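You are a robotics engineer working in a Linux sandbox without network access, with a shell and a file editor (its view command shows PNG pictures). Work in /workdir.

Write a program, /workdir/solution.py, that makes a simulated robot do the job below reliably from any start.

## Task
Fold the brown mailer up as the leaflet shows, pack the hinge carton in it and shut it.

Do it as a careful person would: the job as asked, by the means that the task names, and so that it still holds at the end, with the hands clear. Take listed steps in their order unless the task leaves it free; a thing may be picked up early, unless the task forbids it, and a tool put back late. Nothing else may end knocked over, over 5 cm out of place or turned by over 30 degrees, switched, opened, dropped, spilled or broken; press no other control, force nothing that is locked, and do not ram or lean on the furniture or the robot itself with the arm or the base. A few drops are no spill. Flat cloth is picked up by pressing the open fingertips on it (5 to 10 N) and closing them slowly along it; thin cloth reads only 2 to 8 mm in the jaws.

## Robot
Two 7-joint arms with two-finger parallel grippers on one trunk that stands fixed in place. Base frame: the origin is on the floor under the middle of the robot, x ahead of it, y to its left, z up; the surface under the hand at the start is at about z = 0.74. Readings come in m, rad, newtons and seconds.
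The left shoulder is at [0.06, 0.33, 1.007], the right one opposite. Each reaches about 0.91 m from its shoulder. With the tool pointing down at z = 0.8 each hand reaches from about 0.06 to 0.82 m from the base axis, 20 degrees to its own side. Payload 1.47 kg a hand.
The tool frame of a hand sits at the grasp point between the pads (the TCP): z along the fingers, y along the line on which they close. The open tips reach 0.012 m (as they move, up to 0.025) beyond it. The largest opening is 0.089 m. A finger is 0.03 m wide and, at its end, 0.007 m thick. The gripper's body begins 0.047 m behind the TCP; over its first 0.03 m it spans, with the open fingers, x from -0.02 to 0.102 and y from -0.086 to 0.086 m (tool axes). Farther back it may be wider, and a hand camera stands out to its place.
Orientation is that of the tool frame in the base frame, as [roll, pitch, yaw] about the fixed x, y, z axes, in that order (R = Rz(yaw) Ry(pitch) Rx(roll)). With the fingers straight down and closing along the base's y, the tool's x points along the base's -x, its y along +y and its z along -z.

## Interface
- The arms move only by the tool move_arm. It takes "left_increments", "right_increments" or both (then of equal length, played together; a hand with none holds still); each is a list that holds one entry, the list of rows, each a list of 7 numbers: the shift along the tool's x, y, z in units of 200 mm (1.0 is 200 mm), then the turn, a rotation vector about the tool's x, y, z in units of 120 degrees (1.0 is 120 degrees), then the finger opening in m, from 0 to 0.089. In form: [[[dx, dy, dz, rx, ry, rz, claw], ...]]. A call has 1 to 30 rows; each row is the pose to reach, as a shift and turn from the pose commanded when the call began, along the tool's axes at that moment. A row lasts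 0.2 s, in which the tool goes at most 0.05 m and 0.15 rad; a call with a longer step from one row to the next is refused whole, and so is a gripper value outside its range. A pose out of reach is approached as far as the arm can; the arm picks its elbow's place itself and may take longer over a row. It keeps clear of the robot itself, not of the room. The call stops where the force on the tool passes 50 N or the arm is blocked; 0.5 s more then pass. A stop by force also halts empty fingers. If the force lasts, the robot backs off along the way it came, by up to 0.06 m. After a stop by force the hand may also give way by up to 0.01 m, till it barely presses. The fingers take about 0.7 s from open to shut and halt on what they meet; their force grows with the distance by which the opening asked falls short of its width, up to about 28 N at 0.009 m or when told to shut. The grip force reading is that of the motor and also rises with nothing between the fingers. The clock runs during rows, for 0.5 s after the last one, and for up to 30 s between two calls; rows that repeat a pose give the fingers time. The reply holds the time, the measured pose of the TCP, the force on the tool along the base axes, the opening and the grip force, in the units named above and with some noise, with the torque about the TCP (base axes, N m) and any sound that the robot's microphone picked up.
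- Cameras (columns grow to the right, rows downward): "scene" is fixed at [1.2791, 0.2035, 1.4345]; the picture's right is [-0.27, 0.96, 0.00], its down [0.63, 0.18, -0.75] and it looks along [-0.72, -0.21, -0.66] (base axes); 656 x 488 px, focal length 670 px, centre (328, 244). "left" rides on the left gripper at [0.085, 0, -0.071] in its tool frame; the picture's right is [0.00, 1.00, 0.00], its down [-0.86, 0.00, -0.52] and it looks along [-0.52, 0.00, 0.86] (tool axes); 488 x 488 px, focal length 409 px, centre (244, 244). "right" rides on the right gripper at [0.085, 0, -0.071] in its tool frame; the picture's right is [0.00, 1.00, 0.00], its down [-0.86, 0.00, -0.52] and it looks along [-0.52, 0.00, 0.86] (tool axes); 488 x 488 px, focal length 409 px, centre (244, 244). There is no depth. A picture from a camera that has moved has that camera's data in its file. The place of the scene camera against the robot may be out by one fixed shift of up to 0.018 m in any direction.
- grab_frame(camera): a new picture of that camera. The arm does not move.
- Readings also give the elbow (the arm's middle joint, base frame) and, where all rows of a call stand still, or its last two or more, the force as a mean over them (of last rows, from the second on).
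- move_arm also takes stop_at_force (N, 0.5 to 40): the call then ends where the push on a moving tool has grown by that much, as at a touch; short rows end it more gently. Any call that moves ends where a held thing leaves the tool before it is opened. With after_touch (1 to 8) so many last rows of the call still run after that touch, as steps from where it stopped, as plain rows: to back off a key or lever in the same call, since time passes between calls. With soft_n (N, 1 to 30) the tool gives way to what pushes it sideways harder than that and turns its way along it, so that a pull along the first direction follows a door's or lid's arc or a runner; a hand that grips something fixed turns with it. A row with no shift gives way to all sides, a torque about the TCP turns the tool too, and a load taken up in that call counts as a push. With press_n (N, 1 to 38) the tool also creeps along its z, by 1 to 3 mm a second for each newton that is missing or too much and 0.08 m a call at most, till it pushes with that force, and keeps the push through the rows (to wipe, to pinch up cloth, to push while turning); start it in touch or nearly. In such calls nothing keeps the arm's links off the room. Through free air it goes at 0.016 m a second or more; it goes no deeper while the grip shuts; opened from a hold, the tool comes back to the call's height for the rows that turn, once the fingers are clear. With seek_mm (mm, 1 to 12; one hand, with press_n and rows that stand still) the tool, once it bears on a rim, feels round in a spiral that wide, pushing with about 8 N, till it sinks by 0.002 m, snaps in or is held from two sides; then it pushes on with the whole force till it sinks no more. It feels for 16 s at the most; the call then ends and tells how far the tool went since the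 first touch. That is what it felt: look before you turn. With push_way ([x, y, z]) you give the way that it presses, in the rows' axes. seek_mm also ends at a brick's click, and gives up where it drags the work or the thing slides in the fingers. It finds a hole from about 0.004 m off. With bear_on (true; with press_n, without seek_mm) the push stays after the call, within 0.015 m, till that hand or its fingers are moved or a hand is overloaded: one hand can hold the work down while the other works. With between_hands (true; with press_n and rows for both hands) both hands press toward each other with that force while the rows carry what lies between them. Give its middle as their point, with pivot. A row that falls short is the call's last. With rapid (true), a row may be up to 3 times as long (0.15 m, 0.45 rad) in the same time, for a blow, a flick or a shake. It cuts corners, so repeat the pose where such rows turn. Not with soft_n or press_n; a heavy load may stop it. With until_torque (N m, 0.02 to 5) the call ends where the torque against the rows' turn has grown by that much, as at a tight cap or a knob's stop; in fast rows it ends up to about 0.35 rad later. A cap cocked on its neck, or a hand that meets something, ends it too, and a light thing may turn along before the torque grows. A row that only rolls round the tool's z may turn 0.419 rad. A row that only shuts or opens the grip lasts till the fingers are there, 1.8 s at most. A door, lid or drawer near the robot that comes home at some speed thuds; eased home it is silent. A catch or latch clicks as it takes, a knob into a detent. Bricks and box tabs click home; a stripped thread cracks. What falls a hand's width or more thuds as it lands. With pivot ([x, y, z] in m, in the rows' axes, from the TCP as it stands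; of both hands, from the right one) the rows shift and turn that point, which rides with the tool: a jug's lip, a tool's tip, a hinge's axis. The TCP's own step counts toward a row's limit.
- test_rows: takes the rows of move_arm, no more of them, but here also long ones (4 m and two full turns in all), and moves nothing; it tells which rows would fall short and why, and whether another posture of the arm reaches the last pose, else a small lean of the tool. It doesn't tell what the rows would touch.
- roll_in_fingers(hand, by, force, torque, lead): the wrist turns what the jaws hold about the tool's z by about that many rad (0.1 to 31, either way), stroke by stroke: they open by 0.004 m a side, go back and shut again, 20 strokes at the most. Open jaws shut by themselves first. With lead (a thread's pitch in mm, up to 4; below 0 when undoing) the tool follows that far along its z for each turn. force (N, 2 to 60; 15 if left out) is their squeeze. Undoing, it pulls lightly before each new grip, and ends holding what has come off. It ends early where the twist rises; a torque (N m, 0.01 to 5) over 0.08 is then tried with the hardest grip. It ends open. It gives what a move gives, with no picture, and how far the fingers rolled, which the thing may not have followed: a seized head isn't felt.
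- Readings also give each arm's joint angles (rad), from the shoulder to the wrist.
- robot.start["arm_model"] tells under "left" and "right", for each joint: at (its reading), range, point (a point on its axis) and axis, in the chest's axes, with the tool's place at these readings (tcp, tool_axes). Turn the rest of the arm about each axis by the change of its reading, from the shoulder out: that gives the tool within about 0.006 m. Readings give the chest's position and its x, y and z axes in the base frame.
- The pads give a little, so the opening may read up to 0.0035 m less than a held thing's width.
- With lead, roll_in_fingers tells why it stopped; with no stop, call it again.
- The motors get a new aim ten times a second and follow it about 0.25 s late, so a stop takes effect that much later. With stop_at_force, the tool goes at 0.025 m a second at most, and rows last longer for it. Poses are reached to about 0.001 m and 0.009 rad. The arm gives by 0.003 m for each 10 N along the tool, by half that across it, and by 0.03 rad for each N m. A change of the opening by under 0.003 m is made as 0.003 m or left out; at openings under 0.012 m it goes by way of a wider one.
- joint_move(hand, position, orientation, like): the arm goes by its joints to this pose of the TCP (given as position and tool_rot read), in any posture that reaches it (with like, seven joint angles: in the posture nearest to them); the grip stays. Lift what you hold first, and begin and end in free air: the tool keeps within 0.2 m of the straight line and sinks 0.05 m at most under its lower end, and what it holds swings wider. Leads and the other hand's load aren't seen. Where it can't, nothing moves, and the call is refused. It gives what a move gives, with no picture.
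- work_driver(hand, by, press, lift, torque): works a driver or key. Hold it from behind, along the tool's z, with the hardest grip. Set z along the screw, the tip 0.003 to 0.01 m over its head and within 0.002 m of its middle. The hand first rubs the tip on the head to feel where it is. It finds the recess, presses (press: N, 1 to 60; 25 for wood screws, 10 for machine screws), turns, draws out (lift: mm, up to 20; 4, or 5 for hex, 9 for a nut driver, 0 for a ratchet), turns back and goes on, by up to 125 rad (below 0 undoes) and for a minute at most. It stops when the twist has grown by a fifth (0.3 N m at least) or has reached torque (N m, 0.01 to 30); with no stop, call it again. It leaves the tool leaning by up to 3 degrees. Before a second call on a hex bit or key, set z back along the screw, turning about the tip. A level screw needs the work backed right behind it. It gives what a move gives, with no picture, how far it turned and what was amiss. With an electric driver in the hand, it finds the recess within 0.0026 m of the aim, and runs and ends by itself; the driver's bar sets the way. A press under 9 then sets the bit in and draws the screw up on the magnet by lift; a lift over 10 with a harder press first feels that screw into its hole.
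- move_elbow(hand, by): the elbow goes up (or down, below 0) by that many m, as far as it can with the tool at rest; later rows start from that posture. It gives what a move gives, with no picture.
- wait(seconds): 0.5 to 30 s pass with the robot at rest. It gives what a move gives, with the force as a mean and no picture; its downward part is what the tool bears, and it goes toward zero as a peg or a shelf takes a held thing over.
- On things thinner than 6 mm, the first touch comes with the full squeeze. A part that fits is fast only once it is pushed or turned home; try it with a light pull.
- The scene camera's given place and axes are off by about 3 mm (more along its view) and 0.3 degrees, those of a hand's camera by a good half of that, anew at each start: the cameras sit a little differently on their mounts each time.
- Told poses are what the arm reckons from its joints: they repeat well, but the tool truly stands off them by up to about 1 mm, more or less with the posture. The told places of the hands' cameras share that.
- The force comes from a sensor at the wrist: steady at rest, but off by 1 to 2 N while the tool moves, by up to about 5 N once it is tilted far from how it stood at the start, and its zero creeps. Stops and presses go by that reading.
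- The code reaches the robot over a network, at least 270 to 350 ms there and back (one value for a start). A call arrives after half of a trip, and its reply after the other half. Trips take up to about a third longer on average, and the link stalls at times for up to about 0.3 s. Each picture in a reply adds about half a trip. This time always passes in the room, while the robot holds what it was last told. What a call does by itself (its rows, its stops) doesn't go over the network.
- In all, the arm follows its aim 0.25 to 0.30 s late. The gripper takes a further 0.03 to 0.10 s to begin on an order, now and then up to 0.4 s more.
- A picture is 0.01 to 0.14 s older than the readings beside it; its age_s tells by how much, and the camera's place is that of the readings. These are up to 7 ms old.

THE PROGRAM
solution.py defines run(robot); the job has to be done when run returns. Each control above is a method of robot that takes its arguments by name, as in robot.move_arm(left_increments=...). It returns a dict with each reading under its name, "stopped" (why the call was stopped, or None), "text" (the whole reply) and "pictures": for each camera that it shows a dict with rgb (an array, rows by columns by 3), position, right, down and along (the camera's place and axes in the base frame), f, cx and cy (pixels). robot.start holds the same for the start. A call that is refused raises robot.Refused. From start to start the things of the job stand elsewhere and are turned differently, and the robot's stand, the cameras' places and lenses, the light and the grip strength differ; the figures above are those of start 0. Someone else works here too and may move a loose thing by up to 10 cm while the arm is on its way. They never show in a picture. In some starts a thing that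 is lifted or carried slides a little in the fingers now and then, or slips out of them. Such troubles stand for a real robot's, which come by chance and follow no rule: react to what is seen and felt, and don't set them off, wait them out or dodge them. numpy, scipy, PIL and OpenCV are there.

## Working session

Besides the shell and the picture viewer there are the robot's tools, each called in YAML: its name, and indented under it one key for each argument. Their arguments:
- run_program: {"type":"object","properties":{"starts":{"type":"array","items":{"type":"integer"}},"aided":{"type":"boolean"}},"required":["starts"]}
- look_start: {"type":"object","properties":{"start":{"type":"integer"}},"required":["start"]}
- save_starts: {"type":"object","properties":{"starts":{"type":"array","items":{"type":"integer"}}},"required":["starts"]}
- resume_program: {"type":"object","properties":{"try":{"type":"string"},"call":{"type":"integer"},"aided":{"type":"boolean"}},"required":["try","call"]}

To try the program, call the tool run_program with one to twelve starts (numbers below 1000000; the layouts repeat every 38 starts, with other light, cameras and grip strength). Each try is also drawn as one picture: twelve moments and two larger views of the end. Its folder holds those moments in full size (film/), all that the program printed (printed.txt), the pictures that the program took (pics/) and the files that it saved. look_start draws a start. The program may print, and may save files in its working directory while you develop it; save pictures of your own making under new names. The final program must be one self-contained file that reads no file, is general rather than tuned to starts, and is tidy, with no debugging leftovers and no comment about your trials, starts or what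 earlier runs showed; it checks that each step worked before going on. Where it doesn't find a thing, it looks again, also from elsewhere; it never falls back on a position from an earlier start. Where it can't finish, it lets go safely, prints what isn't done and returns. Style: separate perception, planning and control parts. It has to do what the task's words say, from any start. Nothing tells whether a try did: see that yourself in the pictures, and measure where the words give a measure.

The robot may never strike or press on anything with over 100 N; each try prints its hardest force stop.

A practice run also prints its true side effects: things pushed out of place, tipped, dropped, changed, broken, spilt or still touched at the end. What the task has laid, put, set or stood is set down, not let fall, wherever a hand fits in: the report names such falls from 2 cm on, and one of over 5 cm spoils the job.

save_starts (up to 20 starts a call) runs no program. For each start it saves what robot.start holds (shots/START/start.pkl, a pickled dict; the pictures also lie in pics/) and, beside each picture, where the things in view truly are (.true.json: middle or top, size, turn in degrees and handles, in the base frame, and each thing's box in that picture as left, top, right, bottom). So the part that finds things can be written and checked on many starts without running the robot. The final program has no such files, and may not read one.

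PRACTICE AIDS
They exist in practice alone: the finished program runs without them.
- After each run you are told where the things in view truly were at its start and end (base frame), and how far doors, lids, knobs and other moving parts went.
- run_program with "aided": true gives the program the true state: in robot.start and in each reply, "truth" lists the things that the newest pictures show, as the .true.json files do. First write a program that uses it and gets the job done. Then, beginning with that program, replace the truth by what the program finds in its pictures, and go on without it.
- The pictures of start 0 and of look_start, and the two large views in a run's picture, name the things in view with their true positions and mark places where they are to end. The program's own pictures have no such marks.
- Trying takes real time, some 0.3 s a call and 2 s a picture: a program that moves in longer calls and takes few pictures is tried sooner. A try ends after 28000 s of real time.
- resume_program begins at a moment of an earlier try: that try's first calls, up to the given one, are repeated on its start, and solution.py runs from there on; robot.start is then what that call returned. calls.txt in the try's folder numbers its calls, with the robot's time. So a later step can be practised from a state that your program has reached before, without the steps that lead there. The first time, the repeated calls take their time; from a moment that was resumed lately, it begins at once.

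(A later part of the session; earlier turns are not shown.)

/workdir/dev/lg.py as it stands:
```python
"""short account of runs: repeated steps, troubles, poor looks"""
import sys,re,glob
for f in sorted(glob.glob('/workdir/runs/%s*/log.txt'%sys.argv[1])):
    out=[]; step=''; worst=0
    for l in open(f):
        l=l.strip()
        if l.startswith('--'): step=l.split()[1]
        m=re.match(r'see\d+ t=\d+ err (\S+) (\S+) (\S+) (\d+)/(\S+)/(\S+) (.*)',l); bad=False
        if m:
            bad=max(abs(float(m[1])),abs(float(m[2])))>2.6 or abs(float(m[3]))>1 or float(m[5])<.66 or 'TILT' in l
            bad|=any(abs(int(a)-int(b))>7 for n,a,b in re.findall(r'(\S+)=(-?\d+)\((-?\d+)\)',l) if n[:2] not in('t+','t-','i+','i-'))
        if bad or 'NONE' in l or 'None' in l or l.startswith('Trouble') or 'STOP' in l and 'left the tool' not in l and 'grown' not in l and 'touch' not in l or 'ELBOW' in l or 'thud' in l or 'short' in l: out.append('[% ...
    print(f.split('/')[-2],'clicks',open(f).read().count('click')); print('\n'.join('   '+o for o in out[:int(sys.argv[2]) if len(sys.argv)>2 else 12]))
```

run_program:
  starts: [3,4,36,31,37,5,6,7]
  aided: true

```text
start 3: the program ran to its end; ended at 773 s after 387 calls; force stops 0; side effects: none; picture: runs/047_start3/film.png
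truly, at the start (base frame, m): brown mailer middle [0.59, -0.043, 0.741], turned 170.0 degrees; hinge carton middle [0.761, -0.188, 0.753], turned 154.0 degrees; brown mailer inside top [0.59, -0.047, 0.743], turned 170.0 degrees; brown mailer right lid wing middle [0.47, -0.178, 0.741], turned to 0.0 degrees (shut 90.0, open 0.0); mailer leaflet middle [0.543, -0.396, 0.873], turned 179.0 degrees; brown mailer right front ear middle [0.498, 0.05, 0.741], turned to -0.0 degrees (shut 90.0, open 0.0); brown mailer right back ear middle [0.472, -0.099, 0.741], turned to 0.0 degrees (shut 90.0, open 0.0); brown mailer tuck flap middle [0.552, -0.264, 0.741], turned to -0.0 degrees (shut 90.0, open 0.0); brown mailer lid middle [0.564, -0.194, 0.741], turned to -0.0 degrees (shut 90.0, open 0.0); brown mailer right inner wall middle [0.422, -0.014, 0.741], turned to 0.0 degrees (shut 90.0, open 0.0); brown mailer right wall top middle [0.449, -0.019, 0.741], turned to -0.0 degrees (shut 90.0, open 0.0); brown mailer right outer wall middle [0.478, -0.024, 0.741], turned to -0.0 degrees (shut 90.0, open 0.0); brown mailer back wall middle [0.577, -0.119, 0.741], turned to -0.0 degrees (shut 90.0, open 0.0); brown mailer front wall middle [0.603, 0.032, 0.741], turned to 0.0 degrees (shut 90.0, open 0.0); brown mailer left lid wing middle [0.658, -0.211, 0.741], turned to 0.0 degrees (shut 90.0, open 0.0); brown mailer left back ear middle [0.683, -0.136, 0.741], turned to 0.0 degrees (shut 90.0, open 0.0)
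truly, at the end (base frame, m): mailer leaflet middle [0.543, -0.396, 0.873], turned 179.0 degrees; brown mailer left wall top middle [0.474, -0.1, 0.792], turned to 93.7 degrees (shut 90.0, open 0.0); brown mailer left outer wall middle [0.474, -0.103, 0.767], turned to 89.5 degrees (shut 90.0, open 0.0); brown mailer right wall top middle [0.477, 0.071, 0.792], turned to 91.1 degrees (shut 90.0, open 0.0)
truly, parts that move: brown mailer right lid wing turns from 90 (shut) to 0 (open) degrees: 0 at the start, -9.1 to 172 on the way, 92.5 at the end; brown mailer right front ear turns from 90 (shut) to 0 (open) degrees: -0 at the start, -0.5 to 170.4 on the way, 89.4 at the end; brown mailer right back ear turns from 90 (shut) to 0 (open) degrees: 0 at the start, -1.4 to 170.8 on the way, 89.4 at the end; brown mailer tuck flap turns from 90 (shut) to 0 (open) degrees: -0 at the start, -0 to 120 on the way, 88.3 at the end; brown mailer lid turns from 90 (shut) to 0 (open) degrees: -0 at the start, -1.9 to 91.2 on the way, 91.2 at the end; brown mailer right inner wall turns from 90 (shut) to 0 (open) degrees: 0 at the start, 0 to 109.8 on the way, 88 at the end; brown mailer right wall top turns from 90 (shut) to 0 (open) degrees: -0 at the start, -0 to 99.5 on the way, 91.1 at the end; brown mailer right outer wall turns from 90 (shut) to 0 (open) degrees: -0 at the start, -0.3 to 90.5 on the way, 89.4 at the end
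DONE (474.0 -14.9 -90.9) front=90 back=88 lid=93 tuck=89 fe+=88 be+=90 w+=96 o+=90 t+=91 i+=88 fe-=88 be-=88 w-=93 o-=90 t-=91 i-=88 []

start 4: the program ran to its end; ended at 754 s after 364 calls; force stops 0; side effects: none; picture: runs/047_start4/film.png
truly, at the start (base frame, m): brown mailer middle [0.533, 0.128, 0.741], turned 178.0 degrees; hinge carton middle [0.812, 0.08, 0.753], turned 30.0 degrees; brown mailer inside top [0.533, 0.124, 0.743], turned 178.0 degrees; mailer leaflet middle [0.619, -0.233, 0.873], turned -176.0 degrees; brown mailer tuck flap middle [0.524, -0.096, 0.741], turned to -0.0 degrees (shut 90.0, open 0.0); brown mailer lid middle [0.527, -0.025, 0.741], turned to -0.0 degrees (shut 90.0, open 0.0); brown mailer right lid wing middle [0.432, -0.022, 0.741], turned to 0.0 degrees (shut 90.0, open 0.0); brown mailer left lid wing middle [0.622, -0.029, 0.741], turned to 0.0 degrees (shut 90.0, open 0.0); brown mailer back wall middle [0.53, 0.051, 0.741], turned to -0.0 degrees (shut 90.0, open 0.0); brown mailer right back ear middle [0.423, 0.057, 0.741], turned to 0.0 degrees (shut 90.0, open 0.0); brown mailer left back ear middle [0.637, 0.048, 0.741], turned to 0.0 degrees (shut 90.0, open 0.0); brown mailer right front ear middle [0.429, 0.208, 0.741], turned to -0.0 degrees (shut 90.0, open 0.0); brown mailer right wall top middle [0.391, 0.134, 0.741], turned to -0.0 degrees (shut 90.0, open 0.0); brown mailer right outer wall middle [0.419, 0.132, 0.741], turned to -0.0 degrees (shut 90.0, open 0.0); brown mailer right inner wall middle [0.363, 0.135, 0.741], turned to 0.0 degrees (shut 90.0, open 0.0); brown mailer front wall middle [0.536, 0.204, 0.741], turned to 0.0 degrees (shut 90.0, open 0.0)
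truly, at the end (base frame, m): brown mailer right wall top middle [0.482, 0.218, 0.792], turned to 92.3 degrees (shut 90.0, open 0.0); brown mailer right outer wall middle [0.482, 0.222, 0.767], turned to 89.5 degrees (shut 90.0, open 0.0); brown mailer right lid wing middle [0.482, 0.208, 0.772], turned to 95.4 degrees (shut 90.0, open 0.0); mailer leaflet middle [0.619, -0.233, 0.873], turned -176.0 degrees; brown mailer lid middle [0.482, 0.133, 0.79], turned to 91.3 degrees (shut 90.0, open 0.0); brown mailer back wall middle [0.432, 0.133, 0.767], turned to 91.3 degrees (shut 90.0, open 0.0); brown mailer tuck flap middle [0.531, 0.134, 0.766], turned to 88.2 degrees (shut 90.0, open 0.0); brown mailer front wall middle [0.534, 0.134, 0.767], turned to 89.2 degrees (shut 90.0, open 0.0)
truly, parts that move: brown mailer tuck flap turns from 90 (shut) to 0 (open) degrees: -0 at the start, -0 to 115.3 on the way, 88.2 at the end; brown mailer lid turns from 90 (shut) to 0 (open) degrees: -0 at the start, -2.4 to 91.3 on the way, 91.3 at the end; brown mailer right lid wing turns from 90 (shut) to 0 (open) degrees: 0 at the start, -9.3 to 172 on the way, 95.4 at the end; brown mailer left lid wing turns from 90 (shut) to 0 (open) degrees: 0 at the start, 0 to 172 on the way, 92.2 at the end; brown mailer back wall turns from 90 (shut) to 0 (open) degrees: -0 at the start, -0 to 122.7 on the way, 91.3 at the end; brown mailer right back ear turns from 90 (shut) to 0 (open) degrees: 0 at the start, -1.4 to 169 on the way, 89.4 at the end; brown mailer left back ear turns from 90 (shut) to 0 (open) degrees: 0 at the start, -1.3 to 166.7 on the way, 89.4 at the end; brown mailer right front ear turns from 90 (shut) to 0 (open) degrees: -0 at the start, -0.4 to 170.8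 on the way, 89.4 at the end
DONE (482.4 131.1 -89.7) front=90 back=88 lid=93 tuck=89 fe+=88 be+=88 w+=93 o+=90 t+=91 i+=88 fe-=88 be-=88 w-=94 o-=89 t-=91 i-=88 []

start 36: the program ran to its end; ended at 764 s after 377 calls; force stops 0; side effects: none; picture: runs/047_start36/film.png
truly, at the start (base frame, m): brown mailer middle [0.581, 0.005, 0.741], turned 175.0 degrees; hinge carton middle [0.746, -0.151, 0.753], turned 98.0 degrees; brown mailer inside top [0.581, 0.001, 0.743], turned 175.0 degrees; brown mailer right front ear middle [0.481, 0.09, 0.741], turned to -0.0 degrees (shut 90.0, open 0.0); mailer leaflet middle [0.564, -0.347, 0.873], turned 180.0 degrees; brown mailer right lid wing middle [0.472, -0.139, 0.741], turned to 0.0 degrees (shut 90.0, open 0.0); brown mailer right wall top middle [0.439, 0.018, 0.741], turned to -0.0 degrees (shut 90.0, open 0.0); brown mailer right inner wall middle [0.411, 0.02, 0.741], turned to 0.0 degrees (shut 90.0, open 0.0); brown mailer right outer wall middle [0.468, 0.015, 0.741], turned to -0.0 degrees (shut 90.0, open 0.0); brown mailer front wall middle [0.588, 0.081, 0.741], turned to 0.0 degrees (shut 90.0, open 0.0); brown mailer right back ear middle [0.468, -0.061, 0.741], turned to 0.0 degrees (shut 90.0, open 0.0); brown mailer tuck flap middle [0.56, -0.219, 0.741], turned to -0.0 degrees (shut 90.0, open 0.0); brown mailer lid middle [0.567, -0.147, 0.741], turned to -0.0 degrees (shut 90.0, open 0.0); brown mailer back wall middle [0.574, -0.072, 0.741], turned to -0.0 degrees (shut 90.0, open 0.0); brown mailer left lid wing middle [0.662, -0.157, 0.741], turned to 0.0 degrees (shut 90.0, open 0.0); brown mailer left front ear middle [0.695, 0.07, 0.741], turned to -0.0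 degrees (shut 90.0, open 0.0)
truly, at the end (base frame, m): mailer leaflet middle [0.564, -0.347, 0.873], turned 180.0 degrees; brown mailer right wall top middle [0.478, 0.121, 0.792], turned to 94.2 degrees (shut 90.0, open 0.0); brown mailer right outer wall middle [0.478, 0.125, 0.767], turned to 89.5 degrees (shut 90.0, open 0.0); brown mailer right lid wing middle [0.478, 0.112, 0.772], turned to 94.0 degrees (shut 90.0, open 0.0)
truly, parts that move: brown mailer right front ear turns from 90 (shut) to 0 (open) degrees: -0 at the start, -0.5 to 170.4 on the way, 89.4 at the end; brown mailer right lid wing turns from 90 (shut) to 0 (open) degrees: 0 at the start, -8.5 to 172 on the way, 94 at the end; brown mailer right wall top turns from 90 (shut) to 0 (open) degrees: -0 at the start, -13.7 to 99.3 on the way, 94.2 at the end; brown mailer right inner wall turns from 90 (shut) to 0 (open) degrees: 0 at the start, -27.1 to 98.2 on the way, 85 at the end; brown mailer right outer wall turns from 90 (shut) to 0 (open) degrees: -0 at the start, -0 to 90.5 on the way, 89.5 at the end; brown mailer front wall turns from 90 (shut) to 0 (open) degrees: 0 at the start, 0 to 133.6 on the way, 89 at the end; brown mailer right back ear turns from 90 (shut) to 0 (open) degrees: 0 at the start, -1 to 167.1 on the way, 89.4 at the end; brown mailer tuck flap turns from 90 (shut) to 0 (open) degrees: -0 at the start, -0 to 129 on the way, 88.5 at the end
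DONE (476.4 35.6 -90.6) front=90 back=88 lid=93 tuck=89 fe+=88 be+=90 w+=98 o+=90 t+=91 i+=88 fe-=88 be-=88 w-=93 o-=91 t-=91 i-=88 []

start 31: the program ran to its end; ended at 860 s after 431 calls; force stops 0; side effects: none; picture: runs/047_start31/film.png
truly, at the start (base frame, m): brown mailer middle [0.615, 0.117, 0.741], turned 171.0 degrees; hinge carton middle [0.896, -0.133, 0.753], turned -97.0 degrees; brown mailer inside top [0.614, 0.113, 0.743], turned 171.0 degrees; brown mailer right front ear middle [0.521, 0.209, 0.741], turned to -0.0 degrees (shut 90.0, open 0.0); brown mailer right outer wall middle [0.502, 0.136, 0.741], turned to -0.0 degrees (shut 90.0, open 0.0); brown mailer right wall top middle [0.474, 0.141, 0.741], turned to -0.0 degrees (shut 90.0, open 0.0); brown mailer right inner wall middle [0.446, 0.145, 0.741], turned to 0.0 degrees (shut 90.0, open 0.0); brown mailer right lid wing middle [0.496, -0.018, 0.741], turned to 0.0 degrees (shut 90.0, open 0.0); mailer leaflet middle [0.615, -0.247, 0.873], turned 180.0 degrees; brown mailer front wall middle [0.627, 0.193, 0.741], turned to 0.0 degrees (shut 90.0, open 0.0); brown mailer tuck flap middle [0.578, -0.104, 0.741], turned to -0.0 degrees (shut 90.0, open 0.0); brown mailer right back ear middle [0.497, 0.06, 0.741], turned to 0.0 degrees (shut 90.0, open 0.0); brown mailer lid middle [0.59, -0.033, 0.741], turned to -0.0 degrees (shut 90.0, open 0.0); brown mailer back wall middle [0.602, 0.041, 0.741], turned to -0.0 degrees (shut 90.0, open 0.0); brown mailer left front ear middle [0.733, 0.174, 0.741], turned to -0.0 degrees (shut 90.0, open 0.0); brown mailer left lid wing middle [0.684, -0.05, 0.741], turned to 0.0 degrees (shut 90.0, open 0.0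)
truly, at the end (base frame, m): brown mailer right wall top middle [0.505, 0.217, 0.792], turned to 94.2 degrees (shut 90.0, open 0.0); mailer leaflet middle [0.615, -0.247, 0.873], turned 180.0 degrees; brown mailer right lid wing middle [0.503, 0.208, 0.773], turned to 93.8 degrees (shut 90.0, open 0.0); brown mailer right outer wall middle [0.506, 0.22, 0.767], turned to 89.5 degrees (shut 90.0, open 0.0); brown mailer lid middle [0.481, 0.135, 0.792], turned to 89.6 degrees (shut 90.0, open 0.0); brown mailer back wall middle [0.433, 0.149, 0.767], turned to 91.5 degrees (shut 90.0, open 0.0); brown mailer tuck flap middle [0.529, 0.122, 0.768], turned to 89.9 degrees (shut 90.0, open 0.0)
truly, parts that move: brown mailer right front ear turns from 90 (shut) to 0 (open) degrees: -0 at the start, -0.7 to 170.4 on the way, 89.4 at the end; brown mailer right outer wall turns from 90 (shut) to 0 (open) degrees: -0 at the start, -1.2 to 90.5 on the way, 89.5 at the end; brown mailer right wall top turns from 90 (shut) to 0 (open) degrees: -0 at the start, -0 to 99.6 on the way, 94.2 at the end; brown mailer right inner wall turns from 90 (shut) to 0 (open) degrees: 0 at the start, -1.6 to 108.5 on the way, 85 at the end; brown mailer right lid wing turns from 90 (shut) to 0 (open) degrees: 0 at the start, -9.3 to 172 on the way, 93.8 at the end; brown mailer front wall turns from 90 (shut) to 0 (open) degrees: 0 at the start, 0 to 134.4 on the way, 88.9 at the end; brown mailer tuck flap turns from 90 (shut) to 0 (open) degrees: -0 at the start, -0 to 129 on the way, 89.9 at the end; brown mailer right back ear turns from 90 (shut) to 0 (open) degrees: 0 at the start, -1 to 168.4 on the way, 89.4 at the end
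DONE (481.4 133.7 -106.3) front=90 back=90 lid=87 tuck=89 fe+=88 be+=89 w+=98 o+=90 t+=91 i+=88 fe-=88 be-=88 w-=92 o-=90 t-=91 i-=88 []

start 37: the program ran to its end; ended at 828 s after 407 calls; force stops 0; side effects: none; picture: runs/047_start37/film.png
truly, at the start (base frame, m): brown mailer middle [0.58, -0.028, 0.741], turned 149.0 degrees; hinge carton middle [0.835, -0.124, 0.753], turned 145.0 degrees; brown mailer inside top [0.578, -0.031, 0.743], turned 149.0 degrees; mailer leaflet middle [0.54, -0.399, 0.873], turned -180.0 degrees; brown mailer tuck flap middle [0.465, -0.22, 0.741], turned to -0.0 degrees (shut 90.0, open 0.0); brown mailer left lid wing middle [0.584, -0.208, 0.741], turned to 0.0 degrees (shut 90.0, open 0.0); brown mailer right inner wall middle [0.434, 0.06, 0.741], turned to 0.0 degrees (shut 90.0, open 0.0); brown mailer lid middle [0.502, -0.159, 0.741], turned to -0.0 degrees (shut 90.0, open 0.0); brown mailer right front ear middle [0.527, 0.092, 0.741], turned to -0.0 degrees (shut 90.0, open 0.0); brown mailer right wall top middle [0.458, 0.045, 0.741], turned to -0.0 degrees (shut 90.0, open 0.0); brown mailer right outer wall middle [0.482, 0.031, 0.741], turned to -0.0 degrees (shut 90.0, open 0.0); brown mailer left back ear middle [0.634, -0.148, 0.741], turned to 0.0 degrees (shut 90.0, open 0.0); brown mailer right lid wing middle [0.42, -0.111, 0.741], turned to 0.0 degrees (shut 90.0, open 0.0); brown mailer back wall middle [0.541, -0.094, 0.741], turned to -0.0 degrees (shut 90.0, open 0.0); brown mailer right back ear middle [0.45, -0.038, 0.741], turned to 0.0 degrees (shut 90.0, open 0.0); brown mailer front wall middle [0.62, 0.038, 0.741], turned to 0.0 degrees (shut 90.0, open 0.0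)
truly, at the end (base frame, m): mailer leaflet middle [0.54, -0.399, 0.873], turned -180.0 degrees; brown mailer left wall top middle [0.478, -0.1, 0.792], turned to 93.3 degrees (shut 90.0, open 0.0); brown mailer left outer wall middle [0.478, -0.103, 0.767], turned to 89.5 degrees (shut 90.0, open 0.0)
truly, parts that move: brown mailer tuck flap turns from 90 (shut) to 0 (open) degrees: -0 at the start, -0 to 121.7 on the way, 88.3 at the end; brown mailer left lid wing turns from 90 (shut) to 0 (open) degrees: 0 at the start, 0 to 172 on the way, 96 at the end; brown mailer right inner wall turns from 90 (shut) to 0 (open) degrees: 0 at the start, 0 to 99.6 on the way, 85.3 at the end; brown mailer lid turns from 90 (shut) to 0 (open) degrees: -0 at the start, -2.2 to 91.2 on the way, 91.2 at the end; brown mailer right front ear turns from 90 (shut) to 0 (open) degrees: -0 at the start, -0.8 to 169.5 on the way, 89.4 at the end; brown mailer right wall top turns from 90 (shut) to 0 (open) degrees: -0 at the start, -0 to 99.4 on the way, 93.8 at the end; brown mailer right outer wall turns from 90 (shut) to 0 (open) degrees: -0 at the start, -0.3 to 90.5 on the way, 89.5 at the end; brown mailer left back ear turns from 90 (shut) to 0 (open) degrees: 0 at the start, -1.4 to 166.6 on the way, 89.4 at the end
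DONE (477.8 -14.9 -89.9) front=90 back=87 lid=93 tuck=89 fe+=90 be+=87 w+=94 o+=91 t+=91 i+=88 fe-=88 be-=88 w-=94 o-=89 t-=91 i-=88 ['Trouble with the packing: stopped in row 4 (left hand): the held thing left the tool; the commanded pose is no']

start 5: the program ran to its end; ended at 753 s after 367 calls; force stops 0; side effects: none; picture: runs/047_start5/film.png
truly, at the start (base frame, m): brown mailer middle [0.514, 0.163, 0.741], turned 152.0 degrees; hinge carton middle [0.802, -0.012, 0.753], turned -128.0 degrees; brown mailer inside top [0.512, 0.159, 0.743], turned 152.0 degrees; mailer leaflet middle [0.565, -0.197, 0.873], turned 179.0 degrees; brown mailer tuck flap middle [0.408, -0.035, 0.741], turned to -0.0 degrees (shut 90.0, open 0.0); brown mailer right wall top middle [0.387, 0.23, 0.741], turned to -0.0 degrees (shut 90.0, open 0.0); brown mailer right outer wall middle [0.413, 0.216, 0.741], turned to -0.0 degrees (shut 90.0, open 0.0); brown mailer right inner wall middle [0.363, 0.243, 0.741], turned to 0.0 degrees (shut 90.0, open 0.0); brown mailer right front ear middle [0.454, 0.28, 0.741], turned to -0.0 degrees (shut 90.0, open 0.0); brown mailer right back ear middle [0.383, 0.146, 0.741], turned to 0.0 degrees (shut 90.0, open 0.0); brown mailer lid middle [0.442, 0.028, 0.741], turned to -0.0 degrees (shut 90.0, open 0.0); brown mailer front wall middle [0.55, 0.231, 0.741], turned to 0.0 degrees (shut 90.0, open 0.0); brown mailer left lid wing middle [0.526, -0.017, 0.741], turned to 0.0 degrees (shut 90.0, open 0.0); brown mailer back wall middle [0.477, 0.095, 0.741], turned to -0.0 degrees (shut 90.0, open 0.0); brown mailer right lid wing middle [0.357, 0.072, 0.741], turned to 0.0 degrees (shut 90.0, open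 0.0); brown mailer left back ear middle [0.573, 0.046, 0.741], turned to 0.0 degrees (shut 90.0, open 0.0)
truly, at the end (base frame, m): brown mailer right wall top middle [0.499, 0.269, 0.792], turned to 94.3 degrees (shut 90.0, open 0.0); brown mailer right lid wing middle [0.497, 0.26, 0.772], turned to 94.1 degrees (shut 90.0, open 0.0); brown mailer right outer wall middle [0.5, 0.272, 0.767], turned to 89.5 degrees (shut 90.0, open 0.0); brown mailer lid middle [0.476, 0.187, 0.79], turned to 91.2 degrees (shut 90.0, open 0.0); mailer leaflet middle [0.565, -0.197, 0.873], turned 179.0 degrees; brown mailer back wall middle [0.428, 0.2, 0.767], turned to 91.5 degrees (shut 90.0, open 0.0); brown mailer front wall middle [0.527, 0.173, 0.767], turned to 89.0 degrees (shut 90.0, open 0.0); brown mailer left wall top middle [0.454, 0.105, 0.792], turned to 93.2 degrees (shut 90.0, open 0.0); brown mailer left inner wall middle [0.455, 0.108, 0.767], turned to 86.0 degrees (shut 90.0, open 0.0); mosaic sample middle [0.66, -0.551, 0.817], turned 0.0 degrees; brown mailer left outer wall middle [0.453, 0.101, 0.767], turned to 89.5 degrees (shut 90.0, open 0.0); square brown tile middle [0.46, -0.635, 0.746], turned 0.0 degrees
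truly, parts that move: brown mailer tuck flap turns from 90 (shut) to 0 (open) degrees: -0 at the start, -0 to 121.5 on the way, 88.3 at the end; brown mailer right wall top turns from 90 (shut) to 0 (open) degrees: -0 at the start, -0 to 99.2 on the way, 94.3 at the end; brown mailer right outer wall turns from 90 (shut) to 0 (open) degrees: -0 at the start, -0.1 to 90.5 on the way, 89.5 at the end; brown mailer right inner wall turns from 90 (shut) to 0 (open) degrees: 0 at the start, 0 to 108.8 on the way, 84.9 at the end; brown mailer right front ear turns from 90 (shut) to 0 (open) degrees: -0 at the start, -0.7 to 170.1 on the way, 89.4 at the end; brown mailer right back ear turns from 90 (shut) to 0 (open) degrees: 0 at the start, -1.4 to 170 on the way, 89.4 at the end; brown mailer lid turns from 90 (shut) to 0 (open) degrees: -0 at the start, -1.5 to 91.2 on the way, 91.2 at the end; brown mailer front wall turns from 90 (shut) to 0 (open) degrees: 0 at the start, 0 to 133.8 on the way, 89 at the end
DONE (476.8 185.0 -105.6) front=91 back=90 lid=93 tuck=89 fe+=88 be+=90 w+=96 o+=91 t+=91 i+=88 fe-=88 be-=88 w-=94 o-=90 t-=91 i-=88 []

start 6: the program ran to its end; ended at 778 s after 389 calls; force stops 0; side effects: none; picture: runs/047_start6/film.png
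truly, at the start (base frame, m): brown mailer middle [0.549, 0.071, 0.741], turned -152.0 degrees; hinge carton middle [0.811, -0.112, 0.753], turned -34.0 degrees; brown mailer inside top [0.551, 0.067, 0.743], turned -152.0 degrees; mailer leaflet middle [0.561, -0.297, 0.873], turned -179.0 degrees; brown mailer right lid wing middle [0.538, -0.11, 0.741], turned to 0.0 degrees (shut 90.0, open 0.0); brown mailer right back ear middle [0.49, -0.047, 0.741], turned to 0.0 degrees (shut 90.0, open 0.0); brown mailer tuck flap middle [0.655, -0.127, 0.741], turned to -0.0 degrees (shut 90.0, open 0.0); brown mailer lid middle [0.621, -0.064, 0.741], turned to -0.0 degrees (shut 90.0, open 0.0); brown mailer front wall middle [0.513, 0.138, 0.741], turned to 0.0 degrees (shut 90.0, open 0.0); brown mailer right inner wall middle [0.398, -0.01, 0.741], turned to 0.0 degrees (shut 90.0, open 0.0); brown mailer right wall top middle [0.423, 0.003, 0.741], turned to -0.0 degrees (shut 90.0, open 0.0); brown mailer right front ear middle [0.419, 0.086, 0.741], turned to -0.0 degrees (shut 90.0, open 0.0); brown mailer left front ear middle [0.608, 0.188, 0.741], turned to -0.0 degrees (shut 90.0, open 0.0); brown mailer right outer wall middle [0.449, 0.017, 0.741], turned to -0.0 degrees (shut 90.0, open 0.0); brown mailer back wall middle [0.586, 0.003, 0.741], turned to -0.0 degrees (shut 90.0, open 0.0); brown mailer left outer wall middle [0.649, 0.125, 0.741], turned to -0.0 degrees (shut 90.0, open 0.0)
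truly, at the end (base frame, m): mailer leaflet middle [0.561, -0.297, 0.873], turned -179.0 degrees; brown mailer right wall top middle [0.482, 0.171, 0.792], turned to 93.7 degrees (shut 90.0, open 0.0); brown mailer right outer wall middle [0.482, 0.174, 0.767], turned to 89.5 degrees (shut 90.0, open 0.0); brown mailer right lid wing middle [0.482, 0.161, 0.772], turned to 93.4 degrees (shut 90.0, open 0.0); brown mailer lid middle [0.482, 0.085, 0.79], turned to 90.9 degrees (shut 90.0, open 0.0)
truly, parts that move: brown mailer right lid wing turns from 90 (shut) to 0 (open) degrees: 0 at the start, -9.2 to 172 on the way, 93.4 at the end; brown mailer right back ear turns from 90 (shut) to 0 (open) degrees: 0 at the start, -1.1 to 167.1 on the way, 89.4 at the end; brown mailer tuck flap turns from 90 (shut) to 0 (open) degrees: -0 at the start, -0.8 to 122.7 on the way, 88.6 at the end; brown mailer lid turns from 90 (shut) to 0 (open) degrees: -0 at the start, -1.6 to 90.9 on the way, 90.9 at the end; brown mailer front wall turns from 90 (shut) to 0 (open) degrees: 0 at the start, 0 to 132.5 on the way, 89 at the end; brown mailer right inner wall turns from 90 (shut) to 0 (open) degrees: 0 at the start, -1.6 to 103.8 on the way, 85.5 at the end; brown mailer right wall top turns from 90 (shut) to 0 (open) degrees: -0 at the start, -0 to 99.2 on the way, 93.7 at the end; brown mailer right front ear turns from 90 (shut) to 0 (open) degrees: -0 at the start, -0.4 to 171.1 on the way, 89.4 at the end
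DONE (480.9 85.0 -90.1) front=90 back=88 lid=93 tuck=89 fe+=88 be+=89 w+=96 o+=91 t+=91 i+=88 fe-=88 be-=88 w-=94 o-=90 t-=91 i-=88 []

start 7: the program ran to its end; ended at 777 s after 363 calls; force stops 0; side effects: none; picture: runs/047_start7/film.png
truly, at the start (base frame, m): brown mailer middle [0.588, 0.042, 0.741], turned 162.0 degrees; hinge carton middle [0.813, -0.007, 0.753], turned -99.0 degrees; brown mailer inside top [0.587, 0.038, 0.743], turned 162.0 degrees; mailer leaflet middle [0.55, -0.304, 0.873], turned 180.0 degrees; brown mailer tuck flap middle [0.52, -0.172, 0.741], turned to -0.0 degrees (shut 90.0, open 0.0); brown mailer right lid wing middle [0.451, -0.076, 0.741], turned to 0.0 degrees (shut 90.0, open 0.0); brown mailer lid middle [0.542, -0.104, 0.741], turned to -0.0 degrees (shut 90.0, open 0.0); brown mailer right inner wall middle [0.425, 0.093, 0.742], turned to -0.0 degrees (shut 90.0, open 0.0); brown mailer right front ear middle [0.509, 0.146, 0.741], turned to 0.0 degrees (shut 90.0, open 0.0); brown mailer right wall top middle [0.452, 0.085, 0.742], turned to -0.0 degrees (shut 90.0, open 0.0); brown mailer right back ear middle [0.463, 0.002, 0.741], turned to 0.0 degrees (shut 90.0, open 0.0); brown mailer right outer wall middle [0.48, 0.076, 0.742], turned to 0.0 degrees (shut 90.0, open 0.0); brown mailer back wall middle [0.565, -0.032, 0.741], turned to 0.0 degrees (shut 90.0, open 0.0); brown mailer left lid wing middle [0.633, -0.134, 0.741], turned to 0.0 degrees (shut 90.0, open 0.0); brown mailer front wall middle [0.612, 0.115, 0.741], turned to 0.0 degrees (shut 90.0, open 0.0); brown mailer left back ear middle [0.667, -0.063, 0.741], turned to 0.0 degrees (shut 90.0, open 0.0)
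truly, at the end (base frame, m): mailer leaflet middle [0.55, -0.305, 0.873], turned 180.0 degrees; brown mailer right wall top middle [0.485, 0.171, 0.792], turned to 93.7 degrees (shut 90.0, open 0.0); brown mailer right outer wall middle [0.485, 0.174, 0.767], turned to 89.5 degrees (shut 90.0, open 0.0); brown mailer right lid wing middle [0.485, 0.161, 0.772], turned to 93.9 degrees (shut 90.0, open 0.0); brown mailer right inner wall middle [0.485, 0.167, 0.767], turned to 85.5 degrees (shut 90.0, open 0.0); brown mailer lid middle [0.484, 0.085, 0.791], turned to 90.6 degrees (shut 90.0, open 0.0)
truly, parts that move: brown mailer tuck flap turns from 90 (shut) to 0 (open) degrees: -0 at the start, -0 to 121.3 on the way, 89 at the end; brown mailer right lid wing turns from 90 (shut) to 0 (open) degrees: 0 at the start, -8.9 to 172 on the way, 93.9 at the end; brown mailer lid turns from 90 (shut) to 0 (open) degrees: -0 at the start, -1.6 to 90.6 on the way, 90.6 at the end; brown mailer right inner wall turns from 90 (shut) to 0 (open) degrees: -0 at the start, -0 to 99.8 on the way, 85.5 at the end; brown mailer right front ear turns from 90 (shut) to 0 (open) degrees: 0 at the start, -0.7 to 171.4 on the way, 89.4 at the end; brown mailer right wall top turns from 90 (shut) to 0 (open) degrees: -0 at the start, -0 to 99.1 on the way, 93.7 at the end; brown mailer right back ear turns from 90 (shut) to 0 (open) degrees: 0 at the start, -1.1 to 169.1 on the way, 89.4 at the end; brown mailer right outer wall turns from 90 (shut) to 0 (open) degrees: 0 at the start, 0 to 90.5 on the way, 89.5 at the end
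DONE (484.6 84.1 -90.5) front=90 back=87 lid=93 tuck=89 fe+=88 be+=90 w+=96 o+=90 t+=91 i+=88 fe-=88 be-=89 w-=94 o-=89 t-=91 i-=88 []
```

```bash
cd /workdir; python dev/lg.py 047_start; sed -n '/^-- 16 /,$p' runs/047_start37/log.txt | cut -c1-220
```

```text
047_start3 clicks 2
   [16] 648 r[173.  293.5  33.9] F[-0.1  1.7  0.8] g0.0 STOP stopped in row 4 (right hand): the force on the tool changed by as much as wa
   [16] 666 l[ 67.7 227.9  35.1] F[0.6 0.  0.3] g0.0 STOP stopped in row 4 (left hand): the force on the tool changed by as much as was as
   [16] 707 l[-0.5  1.3 24.1] F[-0.4 -0.2 -0.1] g50.0 STOP stopped in row 3 (left hand): the force on the tool changed by as much as was a
047_start31 clicks 2
   [0] see5 t=91 err -0.7 -1.4 -0.5 3448/0.85/0.8 front=54(72) (614 115 -10)
   [0] see6 t=107 err 0.1 -0.7 -0.6 1062/0.78/1.2 front=55(72) (615 115 -10)
   [16] 709 r[114.6 475.5  38.4] F[ 0.1 -0.3  0.9] g0.0 STOP stopped in row 4 (right hand): the force on the tool changed by as much as wa
   [16] 730 r[ 97.8 446.3  37.7] F[-0.7 -0.4  1.3] g0.0 STOP stopped in row 4 (right hand): the force on the tool changed by as much as wa
   [16] 752 r[ 48.2 330.7  34.8] F[-0.   0.1  1.5] g0.0 STOP stopped in row 4 (right hand): the force on the tool changed by as much as wa
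047_start36 clicks 2
   [14] see24 t=563 err 1.7 0.6 0.4 1262/0.93/0.9 w-=94(0) (522 35 -105)
   [16] 639 r[184.8 279.1  34.4] F[-0.6 -0.4  0.4] g0.0 STOP stopped in row 4 (right hand): the force on the tool changed by as much as wa
   [16] 657 r[ 66.2 223.5  34.5] F[-0.6 -0.5  0.3] g0.0 STOP stopped in row 4 (right hand): the force on the tool changed by as much as wa
   [16] 695 l[ 0.3  1.4 24.1] F[0.6 0.8 0. ] g50.0 STOP stopped in row 3 (left hand): the force on the tool changed by as much as was as b
047_start37 clicks 2
   [16] 654 r[111.5 368.2  34.7] F[ 0.3 -0.2  0.6] g0.0 STOP stopped in row 4 (right hand): the force on the tool changed by as much as wa
   [16] 673 l[ 48.9 259.   35.2] F[-0.6 -1.   0. ] g0.0 STOP stopped in row 4 (left hand): the force on the tool changed by as much as was
   [16] Trouble with the packing: stopped in row 4 (left hand): the held thing left the tool; the commanded pose is now the measured one
   [16] 758 l[-0.2  1.5 23.8] F[-1.3 -1.  -0.1] g50.0 STOP stopped in row 3 (left hand): the force on the tool changed by as much as was a
047_start4 clicks 2
   [6] see15 t=327 err 1.7 0.8 -0.1 1566/0.76/0.9 back=46(47) be-=88(89) (481 143 -90) TILT 1
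   [7] see16 t=346 err 1.6 1.0 -0.1 1570/0.77/0.9 fe-=88(89) (481 143 -90) TILT 1
   [8] see17 t=377 err 2.2 1.2 -0.2 1524/0.75/1.0 o-=41(41) t-=8(7) (481 143 -90) TILT 1
   [9] see18 t=387 err 2.0 0.9 -0.2 1626/0.80/0.9  (481 134 -90) TILT 1
   [13] see24 t=552 err 2.7 0.9 0.4 1297/0.88/0.9 tuck=56(55) (481 131 -91)
   [16] 643 l[ 56.8 343.   35.7] F[-0.8 -0.1 -0.2] g0.0 STOP stopped in row 4 (left hand): the force on the tool changed by as much as was
047_start5 clicks 2
   [3] ELBOW off 33 room 122 right [ 6.  7.  2. 17.  6.  9. 22.] [ 8.  7. -1. 17.  8.  9. 21.]
   [16] 645 l[107.9 377.9  35.7] F[-0.   0.4  0.5] g0.0 STOP stopped in row 4 (left hand): the force on the tool changed by as much as was
   [16] 684 l[ 0.3  1.7 24.7] F[-0.   0.1 -0.8] g50.1 STOP stopped in row 3 (left hand): the force on the tool changed by as much as was a
047_start6 clicks 2
   [16] 653 r[194.  344.3  34.5] F[-0.   0.5 -0.3] g0.0 STOP stopped in row 4 (right hand): the force on the tool changed by as much as wa
   [16] 670 r[ 92.3 265.   34.5] F[0.1 0.6 0. ] g0.0 STOP stopped in row 4 (right hand): the force on the tool changed by as much as was a
047_start7 clicks 2
   [1] ELBOW off 98 room 273 left [ 11.   6. -10.  20. -21.  -6.  10.] [ 10.   2.  -5.  25.   5.   1. -16.]
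   [6] see15 t=332 err 0.7 1.2 -0.1 1788/0.87/0.9 back=45(46) be-=89(89) (481 95 -90) TILT 1
   [7] see16 t=352 err 0.8 1.2 -0.1 1715/0.83/0.9 fe-=88(90) (481 95 -90) TILT 1
   [16] 659 r[ 89.7 344.   37.9] F[-0.   0.4  1.3] g0.0 STOP stopped in row 4 (right hand): the force on the tool changed by as much as wa
-- 16 packing t=624
   631 l[-32.5   0.5  18.4] F[-0.4 -0.6 -0.5] g2.8 box [ 12.6 -41.4] 15 t0 
  see26 t=635 err -0.8 -0.2 -0.3 1246/0.91/0.9  (480 -13 -90) 
   639 l[-82.2  50.6 126.3] F[-0.3 -0.9 -0.9] g20.0/0N box [0.8 0.3] -0 t0 
  carton27 (array([ 835.7, -124.8,  753. ]), 146) true (array([ 835., -124.,  753.]), 145)
   646 r[177.9 -60.5 258.3] F[ 0.3 -0.3  0.1] g0.0 box [0.8 0.3] -0 t0 
  carton28 (array([ 834.8, -123.9,  753. ]), 146) true (array([ 835., -124.,  753.]), 145)
   652 r[111.1 368.   45. ] F[ 0.3 -0.3 -0.1] g0.0 box [0.8 0.3] -0 t0 
   654 r[111.5 368.2  34.7] F[ 0.3 -0.2  0.6] g0.0 STOP stopped in row 4 (right hand): the force on the tool changed by as much as was a box [0.8 0.3] -0 t0 
   658 r[ 42.7 260.   34.9] F[0.1 1.9 3.8] g0.0 box [0.8 0.3] -0 t0 
   659 r[ 42.7 256.9  80.2] F[ 0.2 -0.2  0.2] g0.0 box [0.8 0.3] -0 t0 
  carton29 (array([727.9, -55.6, 753. ]), 146) true (array([727., -55., 753.]), 145)
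   665 l[-393.4  -78.9  347.4] F[-0.4 -0.4 -0.6] g0.0 box [0.8 0.3] -0 t0 
  carton30 (array([727.6, -54.8, 753. ]), 145) true (array([727., -55., 753.]), 145)
   671 l[ 48.8 258.5  45.5] F[-0.7 -0.9 -0.6] g0.0 box [0.8 0.3] -0 t0 
   673 l[ 48.9 259.   35.2] F[-0.6 -1.   0. ] g0.0 STOP stopped in row 4 (left hand): the force on the tool changed by as much as was as box [0.8 0.3] -0 t0 
   676 l[  5.6 188.1  35.2] F[0.9 0.9 2.6] g0.0 box [0.8 0.3] -0 t0 
   677 l[  4.8 186.   81.3] F[-0.6 -0.7 -0.8] g0.0 box [0.8 0.3] -0 t0 
  carton31 (array([659. , -13.7, 753. ]), 146) true (array([658., -13., 753.]), 145)
   684 r[366.4 -80.6 358.9] F[ 0.1 -0.1  0. ] g87.6 box [0.8 0.3] -0 t0 
   689 l[-393.8  -79.1  359.4] F[-0.4 -0.5 -0.3] g87.6 box [0.8 0.3] -0 t0 
  carton32 (array([657.9, -12.3, 753. ]), 145) true (array([658., -13., 753.]), 145)
   696 l[  0.3 179.2  56.3] F[-0.7 -0.4 -0.5] g87.6 box [0.8 0.3] -0 t0 
   699 l[ -0.5 178.   24.5] F[-0.5 -0.5 -0.5] g87.6 box [0.8 0.3] -0 t0 
   702 l[ -0.4 177.9  14.5] F[-0.5 -0.5 -0.3] g50.0 box [0.8 0.3] -0 t0 
   703 l[ -0.6 177.7  21.1] F[-0.6 -0.5 -2.1] g50.0 box [0.8 0.3] -0 t0 
   707 l[  0.  135.9  26. ] F[-0.5  0.3  1.1] g50.8 box [0.8 0.3] -0 t0 
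  see33 t=707 err -0.6 0.4 -0.3 1145/0.92/1.0  (480 -13 -90) 
   711 l[  0.2 119.4  55.4] F[-0.7 -0.2 -0.2] g0.0 STOP stopped in row 4 (left hand): the held thing left the tool; the commanded pose i box [0.8 0.3] -0 t0 
Trouble with the packing: stopped in row 4 (left hand): the held thing left the tool; the commanded pose is now the measured one
   714 l[  0.3 121.2 174.3] F[-0.8 -0.4 -0.1] g0.0 box [0.8 0.3] -0 t0 
   722 l[-393.6  -78.1  359. ] F[-0.4 -0.3 -0.3] g88.0 box [0.8 0.3] -0 t0 
  see34 t=729 err -0.3 -0.5 0.1 2241/0.88/0.7  (479 -14 -90) 
  carton35 (array([610.2, -11.4, 753. ]), -91) true (array([611., -11., 753.]), -91)
  carton36 (array([610.6, -10.7, 753. ]), -91) true (array([611., -11., 753.]), -91)
   744 l[ -3.2 131.1  53.6] F[-0.9 -0.6 -0.3] g88.0 box [0.3 0.5] -0 t0 
   746 l[ -3.  131.1  24.5] F[-0.7 -0.4  0.1] g88.0 box [0.3 0.5] -0 t0 
   749 l[ -3.  131.   14.5] F[-0.4 -0.2  0.1] g50.0 box [0.3 0.5] -0 t0 
   750 l[ -3.2 130.6  22. ] F[-0.8 -0.6 -1.3] g50.0 box [0.3 0.5] -0 t0 
   751 l[ -0.1 134.6  24.4] F[-0.6 -0.4 -1.5] g50.0 box [0.3 0.5] -0 t0 
  see37 t=751 err -0.5 0.3 -0.2 1405/0.91/0.9  (480 -13 -90) 
   757 l[-0.5  1.1 36.4] F[-0.7 -0.3 -1.3] g50.0 box [0.3 0.5] -0 t0 
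   758 l[-0.2  1.5 23.8] F[-1.3 -1.  -0.1] g50.0 STOP stopped in row 3 (left hand): the force on the tool changed by as much as was as box [0.3 0.5] -0 t0 
   762 l[ -0.8  94.9 153.4] F[-0.8 -0.4  0. ] g59.6 box [ 0.3 -6.5] -1 t0 tuck=51
   763 l[ -0.6  96.9 161.6] F[-0.6 -0.3  0.2] g87.6 box [ 0.3 -6.5] -1 t0 
  see38 t=766 err -0.4 0.5 0.0 2291/0.90/0.7 tuck=52(51) (474 -14 -91) 
  carton39 (array([490. , -13.5, 756. ]), 89) true (array([471., -13., 756.]), -91)
-- 17 shutting t=766
   775 r[178.6 -50.5 258.2] F[ 0.3 -0.2  0. ] g0.0 box [ 0.4 -0.5] -0 t0 
   784 l[-392.4  -80.5  348.3] F[-0.7 -0.5 -0.1] g44.8/0N box [ 0.4 -0.5] -0 t0 
  see40 t=786 err -0.4 1.2 -0.1 1167/0.94/0.9  (474 -14 -91) 
   791 r[  0.  -66.4  37.9] F[ 0.7 -1.3  0. ] g0.0 box [0.4 1.5] -0 t0 
   798 l[-0.3 21.9 77.9] F[-0.5  3.7  6.2] g34.0/5N box [-0.6 -0.5] -0 t0 lid=63 tuck=122
   800 l[-0.7 24.4 65.3] F[-0.8  3.9  5.8] g45.2/4N box [-0.6 -0.5] -0 t0 lid=73 tuck=106
   803 l[ 0.3 40.3 53.5] F[-1.6 -1.8  4.6] g72.8 box [1.3 4.5] 1 t0 back=92 lid=91 tuck=88
   804 l[ -0.7  39.3 202. ] F[-0.3 -0.8 -0.1] g72.0 box [1.3 4.5] 1 t0 
   807 r[ 11. -72. 152.] F[ 0.6 -1.   0.3] g0.0 box [1.3 4.5] 1 t0 
   808 l[ -0.2  39.9 207.1] F[-0.4 -0.4 -0.1] g88.0 box [1.3 4.5] 1 t0 
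   814 r[ 18.8 -76.7 159.1] F[ 0.6 -0.9  0.2] g88.4 box [1.3 4.5] 1 t0 
  see41 t=819 err -0.1 -0.2 0.1 1813/0.93/0.8 lid=93(91) (478 -15 -90) 
```

```bash
cd /workdir && for s in 3 4 36 31 37 5 6 7; do echo == $s; sed -n '/^-- 11 /,/^-- 13 /p' runs/047_start$s/log.txt | grep -E "^ +[0-9]+ [lr]\[ ?-?[0-9. ]+ +[0-9.]+ +5[0-7]\." | cut -c1-150; done
```

```text
== 3
   482 r[84.7  9.7 54.7] F[-0.1  0.2  8.4] g0.0 box [0.2 1.6] 0 t0 t+=85 i+=94
   483 r[84.   9.7 54.3] F[-0.3 -1.7 15.8] g0.0 box [0.2 1.6] 0 t0 o+=90 t+=92 i+=87
   484 r[83.9  9.8 54.2] F[ 0.4 -0.3 18.5] g0.0 box [0.2 1.6] 0 t0 t+=94 i+=85
   497 l[-85.4   9.2  56. ] F[0.3 0.4 8. ] g0.0 HEARD click box [-0.5  1.1] 0 t0 t-=81 i-=98
   498 l[-84.4   9.3  55.2] F[ 0.1 -3.9 16.8] g0.0 box [-0.5  1.1] 0 t0 t-=91 i-=88
   499 l[-84.3   9.3  55.2] F[ 0.2 -0.4 16.9] g0.0 box [-0.5  1.1] 0 t0 o-=90
== 4
   481 r[84.8  9.6 55.3] F[0.1 0.3 8.2] g0.0 HEARD click box [-0.6 -1.3] -0 t0 t+=84 i+=95
   482 r[84.   9.5 54.6] F[ 1.2 -1.4 16. ] g0.0 box [-0.6 -1.3] -0 t0 o+=90 t+=92 i+=87
   483 r[83.9  9.7 54.6] F[ 0.5 -1.5 17.5] g0.0 box [-0.6 -1.3] -0 t1 
   484 r[83.9  9.6 54.5] F[ 0.9  0.  18.4] g0.0 box [-0.6 -1.3] -0 t0 i+=86
   499 l[-84.6   9.7  55.9] F[ 0.  -1.2 10.3] g0.0 HEARD click box [-1.   0.7] -0 t0 back=89 t-=86 i-=93
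   500 l[-84.2   9.6  55.4] F[-0.1 -4.5 17.2] g0.0 box [-1.   0.7] -0 t0 t-=92 i-=88
   501 l[-84.2   9.6  55.3] F[ 0.2 -0.1 17.6] g0.0 box [-1.   0.7] -0 t0 
== 36
   465 r[85.5  9.4 55.4] F[-0.2 -1.   8.4] g0.0 box [-0.   0.5] -0 t0 t+=85 i+=94
   466 r[84.4  9.2 54.7] F[ 1.1 -2.9 15.6] g0.0 box [-0.   0.5] -0 t0 t+=92 i+=87
   467 r[84.4  9.2 54.6] F[ 1.5 -3.  18.4] g0.0 box [-0.   0.5] -0 t0 t+=94 i+=86
   469 r[84.5  9.2 54.6] F[-0.4 -0.5 18.8] g0.0 box [-0.   0.5] -0 t0 
   482 l[-84.9   9.2  55.3] F[1.2 0.1 8.5] g0.0 box [-1.   0.6] -0 t0 t-=86 i-=94
   483 l[-84.7   9.1  54.6] F[ 0.5 -4.1 16.1] g0.0 box [-1.   0.6] -0 t0 t-=94 i-=86
   484 l[-84.3   9.1  54.5] F[ 0.1 -1.8 18.2] g0.0 box [-1.   0.6] -0 t0 
== 31
   551 r[85.4  9.8 55.8] F[-1.1  0.2  8.9] g0.0 box [-0.6 -0.1] 0 t0 t+=84 i+=95
   552 r[84.2 10.1 55.1] F[ 2.5 -2.5 17.3] g0.0 box [-0.6 -0.1] 0 t0 t+=92 i+=87
   553 r[84.4 10.  55.1] F[-0.3 -0.2 17.4] g0.0 box [-0.6 -0.1] 0 t0 
   566 l[-84.6   9.3  55.3] F[1.6 0.1 8.1] g0.0 HEARD click box [-0.4  0.2] -0 t0 t-=84 i-=95
   567 l[-84.3   9.2  54.5] F[ 0.6 -3.7 17.1] g0.0 box [-0.6  1.2] -0 t0 t-=94 i-=86
   568 l[-84.3   9.3  54.4] F[ 0.7 -2.1 17.9] g0.0 box [-0.6  1.2] -0 t0 
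== 37
   480 r[85.1  9.3 55.2] F[ 0.2 -1.1  8.8] g0.0 box [ 0.1 -0.4] -0 t0 t+=85 i+=94
   481 r[84.2  9.4 54.8] F[ 1.8 -2.1 15.4] g0.0 box [ 0.1 -0.4] -0 t0 t+=92 i+=88
   482 r[84.1  9.4 54.7] F[ 1.1 -2.7 18.5] g0.0 box [ 0.1 -0.4] -0 t0 t+=93 i+=86
   496 l[-84.7   9.2  56.1] F[-0.8 -0.5  6.7] g0.0 box [-0.3  0.2] -0 t0 t-=84 i-=95
   497 l[-84.    9.5  55.1] F[-0.8 -4.7 15.7] g0.0 box [-0.3  0.2] -0 t0 t-=93 i-=86
   498 l[-83.8   9.6  55. ] F[-0.8 -4.1 18.2] g0.0 box [-0.3  0.2] -0 t0 
   499 l[-84.2   9.6  55.1] F[-0.6 -0.1 16.7] g0.0 box [-0.3  0.2] -0 t0 
== 5
   483 r[84.5  9.6 55.7] F[ 0.4 -0.2  7.9] g0.0 box [0.1 0.1] -0 t0 t+=85 i+=94
   485 r[83.9  9.7 55.1] F[ 2.3 -1.1 14.1] g0.0 box [0.1 0.1] -0 t0 t+=91 i+=88
   486 r[83.8  9.8 55. ] F[ 2.5 -1.5 17.1] g0.0 box [0.1 0.1] 1 t0 t+=93 i+=86
   487 r[83.8  9.7 54.9] F[ 1.6 -0.5 18.1] g0.0 box [0.1 0.1] 1 t0 
   501 l[-84.6   9.5  56.2] F[ 0.6  0.5 10.3] g0.0 HEARD click box [-1.7  0.5] 1 t0 back=89 t-=86 i-=93
   502 l[-84.7   9.4  55.4] F[ 0.5 -3.1 17.1] g0.0 box [-1.7  0.5] 1 t0 t-=94 i-=85
   503 l[-84.4   9.4  55.4] F[ 0.1 -0.3 17.8] g0.0 box [-1.7  0.5] 1 t0 
== 6
   501 r[85.2  9.3 55.9] F[ 0.  -0.3  8.1] g0.0 HEARD click box [-0.5  0.4] 1 t0 t+=82 i+=97
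   502 r[84.   9.3 54.7] F[ 0.6 -1.5 14.5] g0.0 box [-0.5  0.4] 1 t0 t+=90 i+=89
   503 r[83.8  9.3 54.5] F[ 1.3 -1.6 17.4] g0.0 box [-0.5  0.4] 1 t0 t+=92 i+=87
   516 l[-84.9   9.   55.5] F[ 1.2 -0.4  8.9] g0.0 box [-0.2  1.1] 0 t0 t-=86 i-=93
   518 l[-84.    9.1  54.9] F[ 0.2 -4.7 18.4] g0.0 box [-0.2  1.1] 0 t0 t-=94 i-=86
   518 l[-84.    9.1  54.9] F[ 0.4 -0.2 18. ] g0.0 box [-0.2  1.1] 0 t0 
== 7
   495 r[86.3 10.2 56. ] F[0.1 1.1 8.5] g0.0 HEARD click box [-0.6 -1.2] 0 t0 t+=82 i+=97
   497 r[85.4 10.3 55.4] F[ 1.4 -2.4 16.9] g0.0 box [-0.6 -1.2] 0 t0 t+=90 i+=89
   498 r[85.4 10.3 55.3] F[ 1.  -2.9 20.3] g0.0 box [-0.6 -1.2] 0 t0 
   513 l[-84.9   9.2  55.2] F[ 0.5 -1.3 10.2] g0.0 box [-0.6 -0.7] 0 t0 t-=87 i-=92
   514 l[-84.    9.2  54.9] F[-0.7 -3.2 17.3] g0.0 box [-0.6  0.3] 0 t0 o-=90 t-=94 i-=86
   515 l[-83.9   9.2  54.8] F[-1.2 -1.9 19. ] g0.0 box [-0.6  0.3] 0 t0 
```

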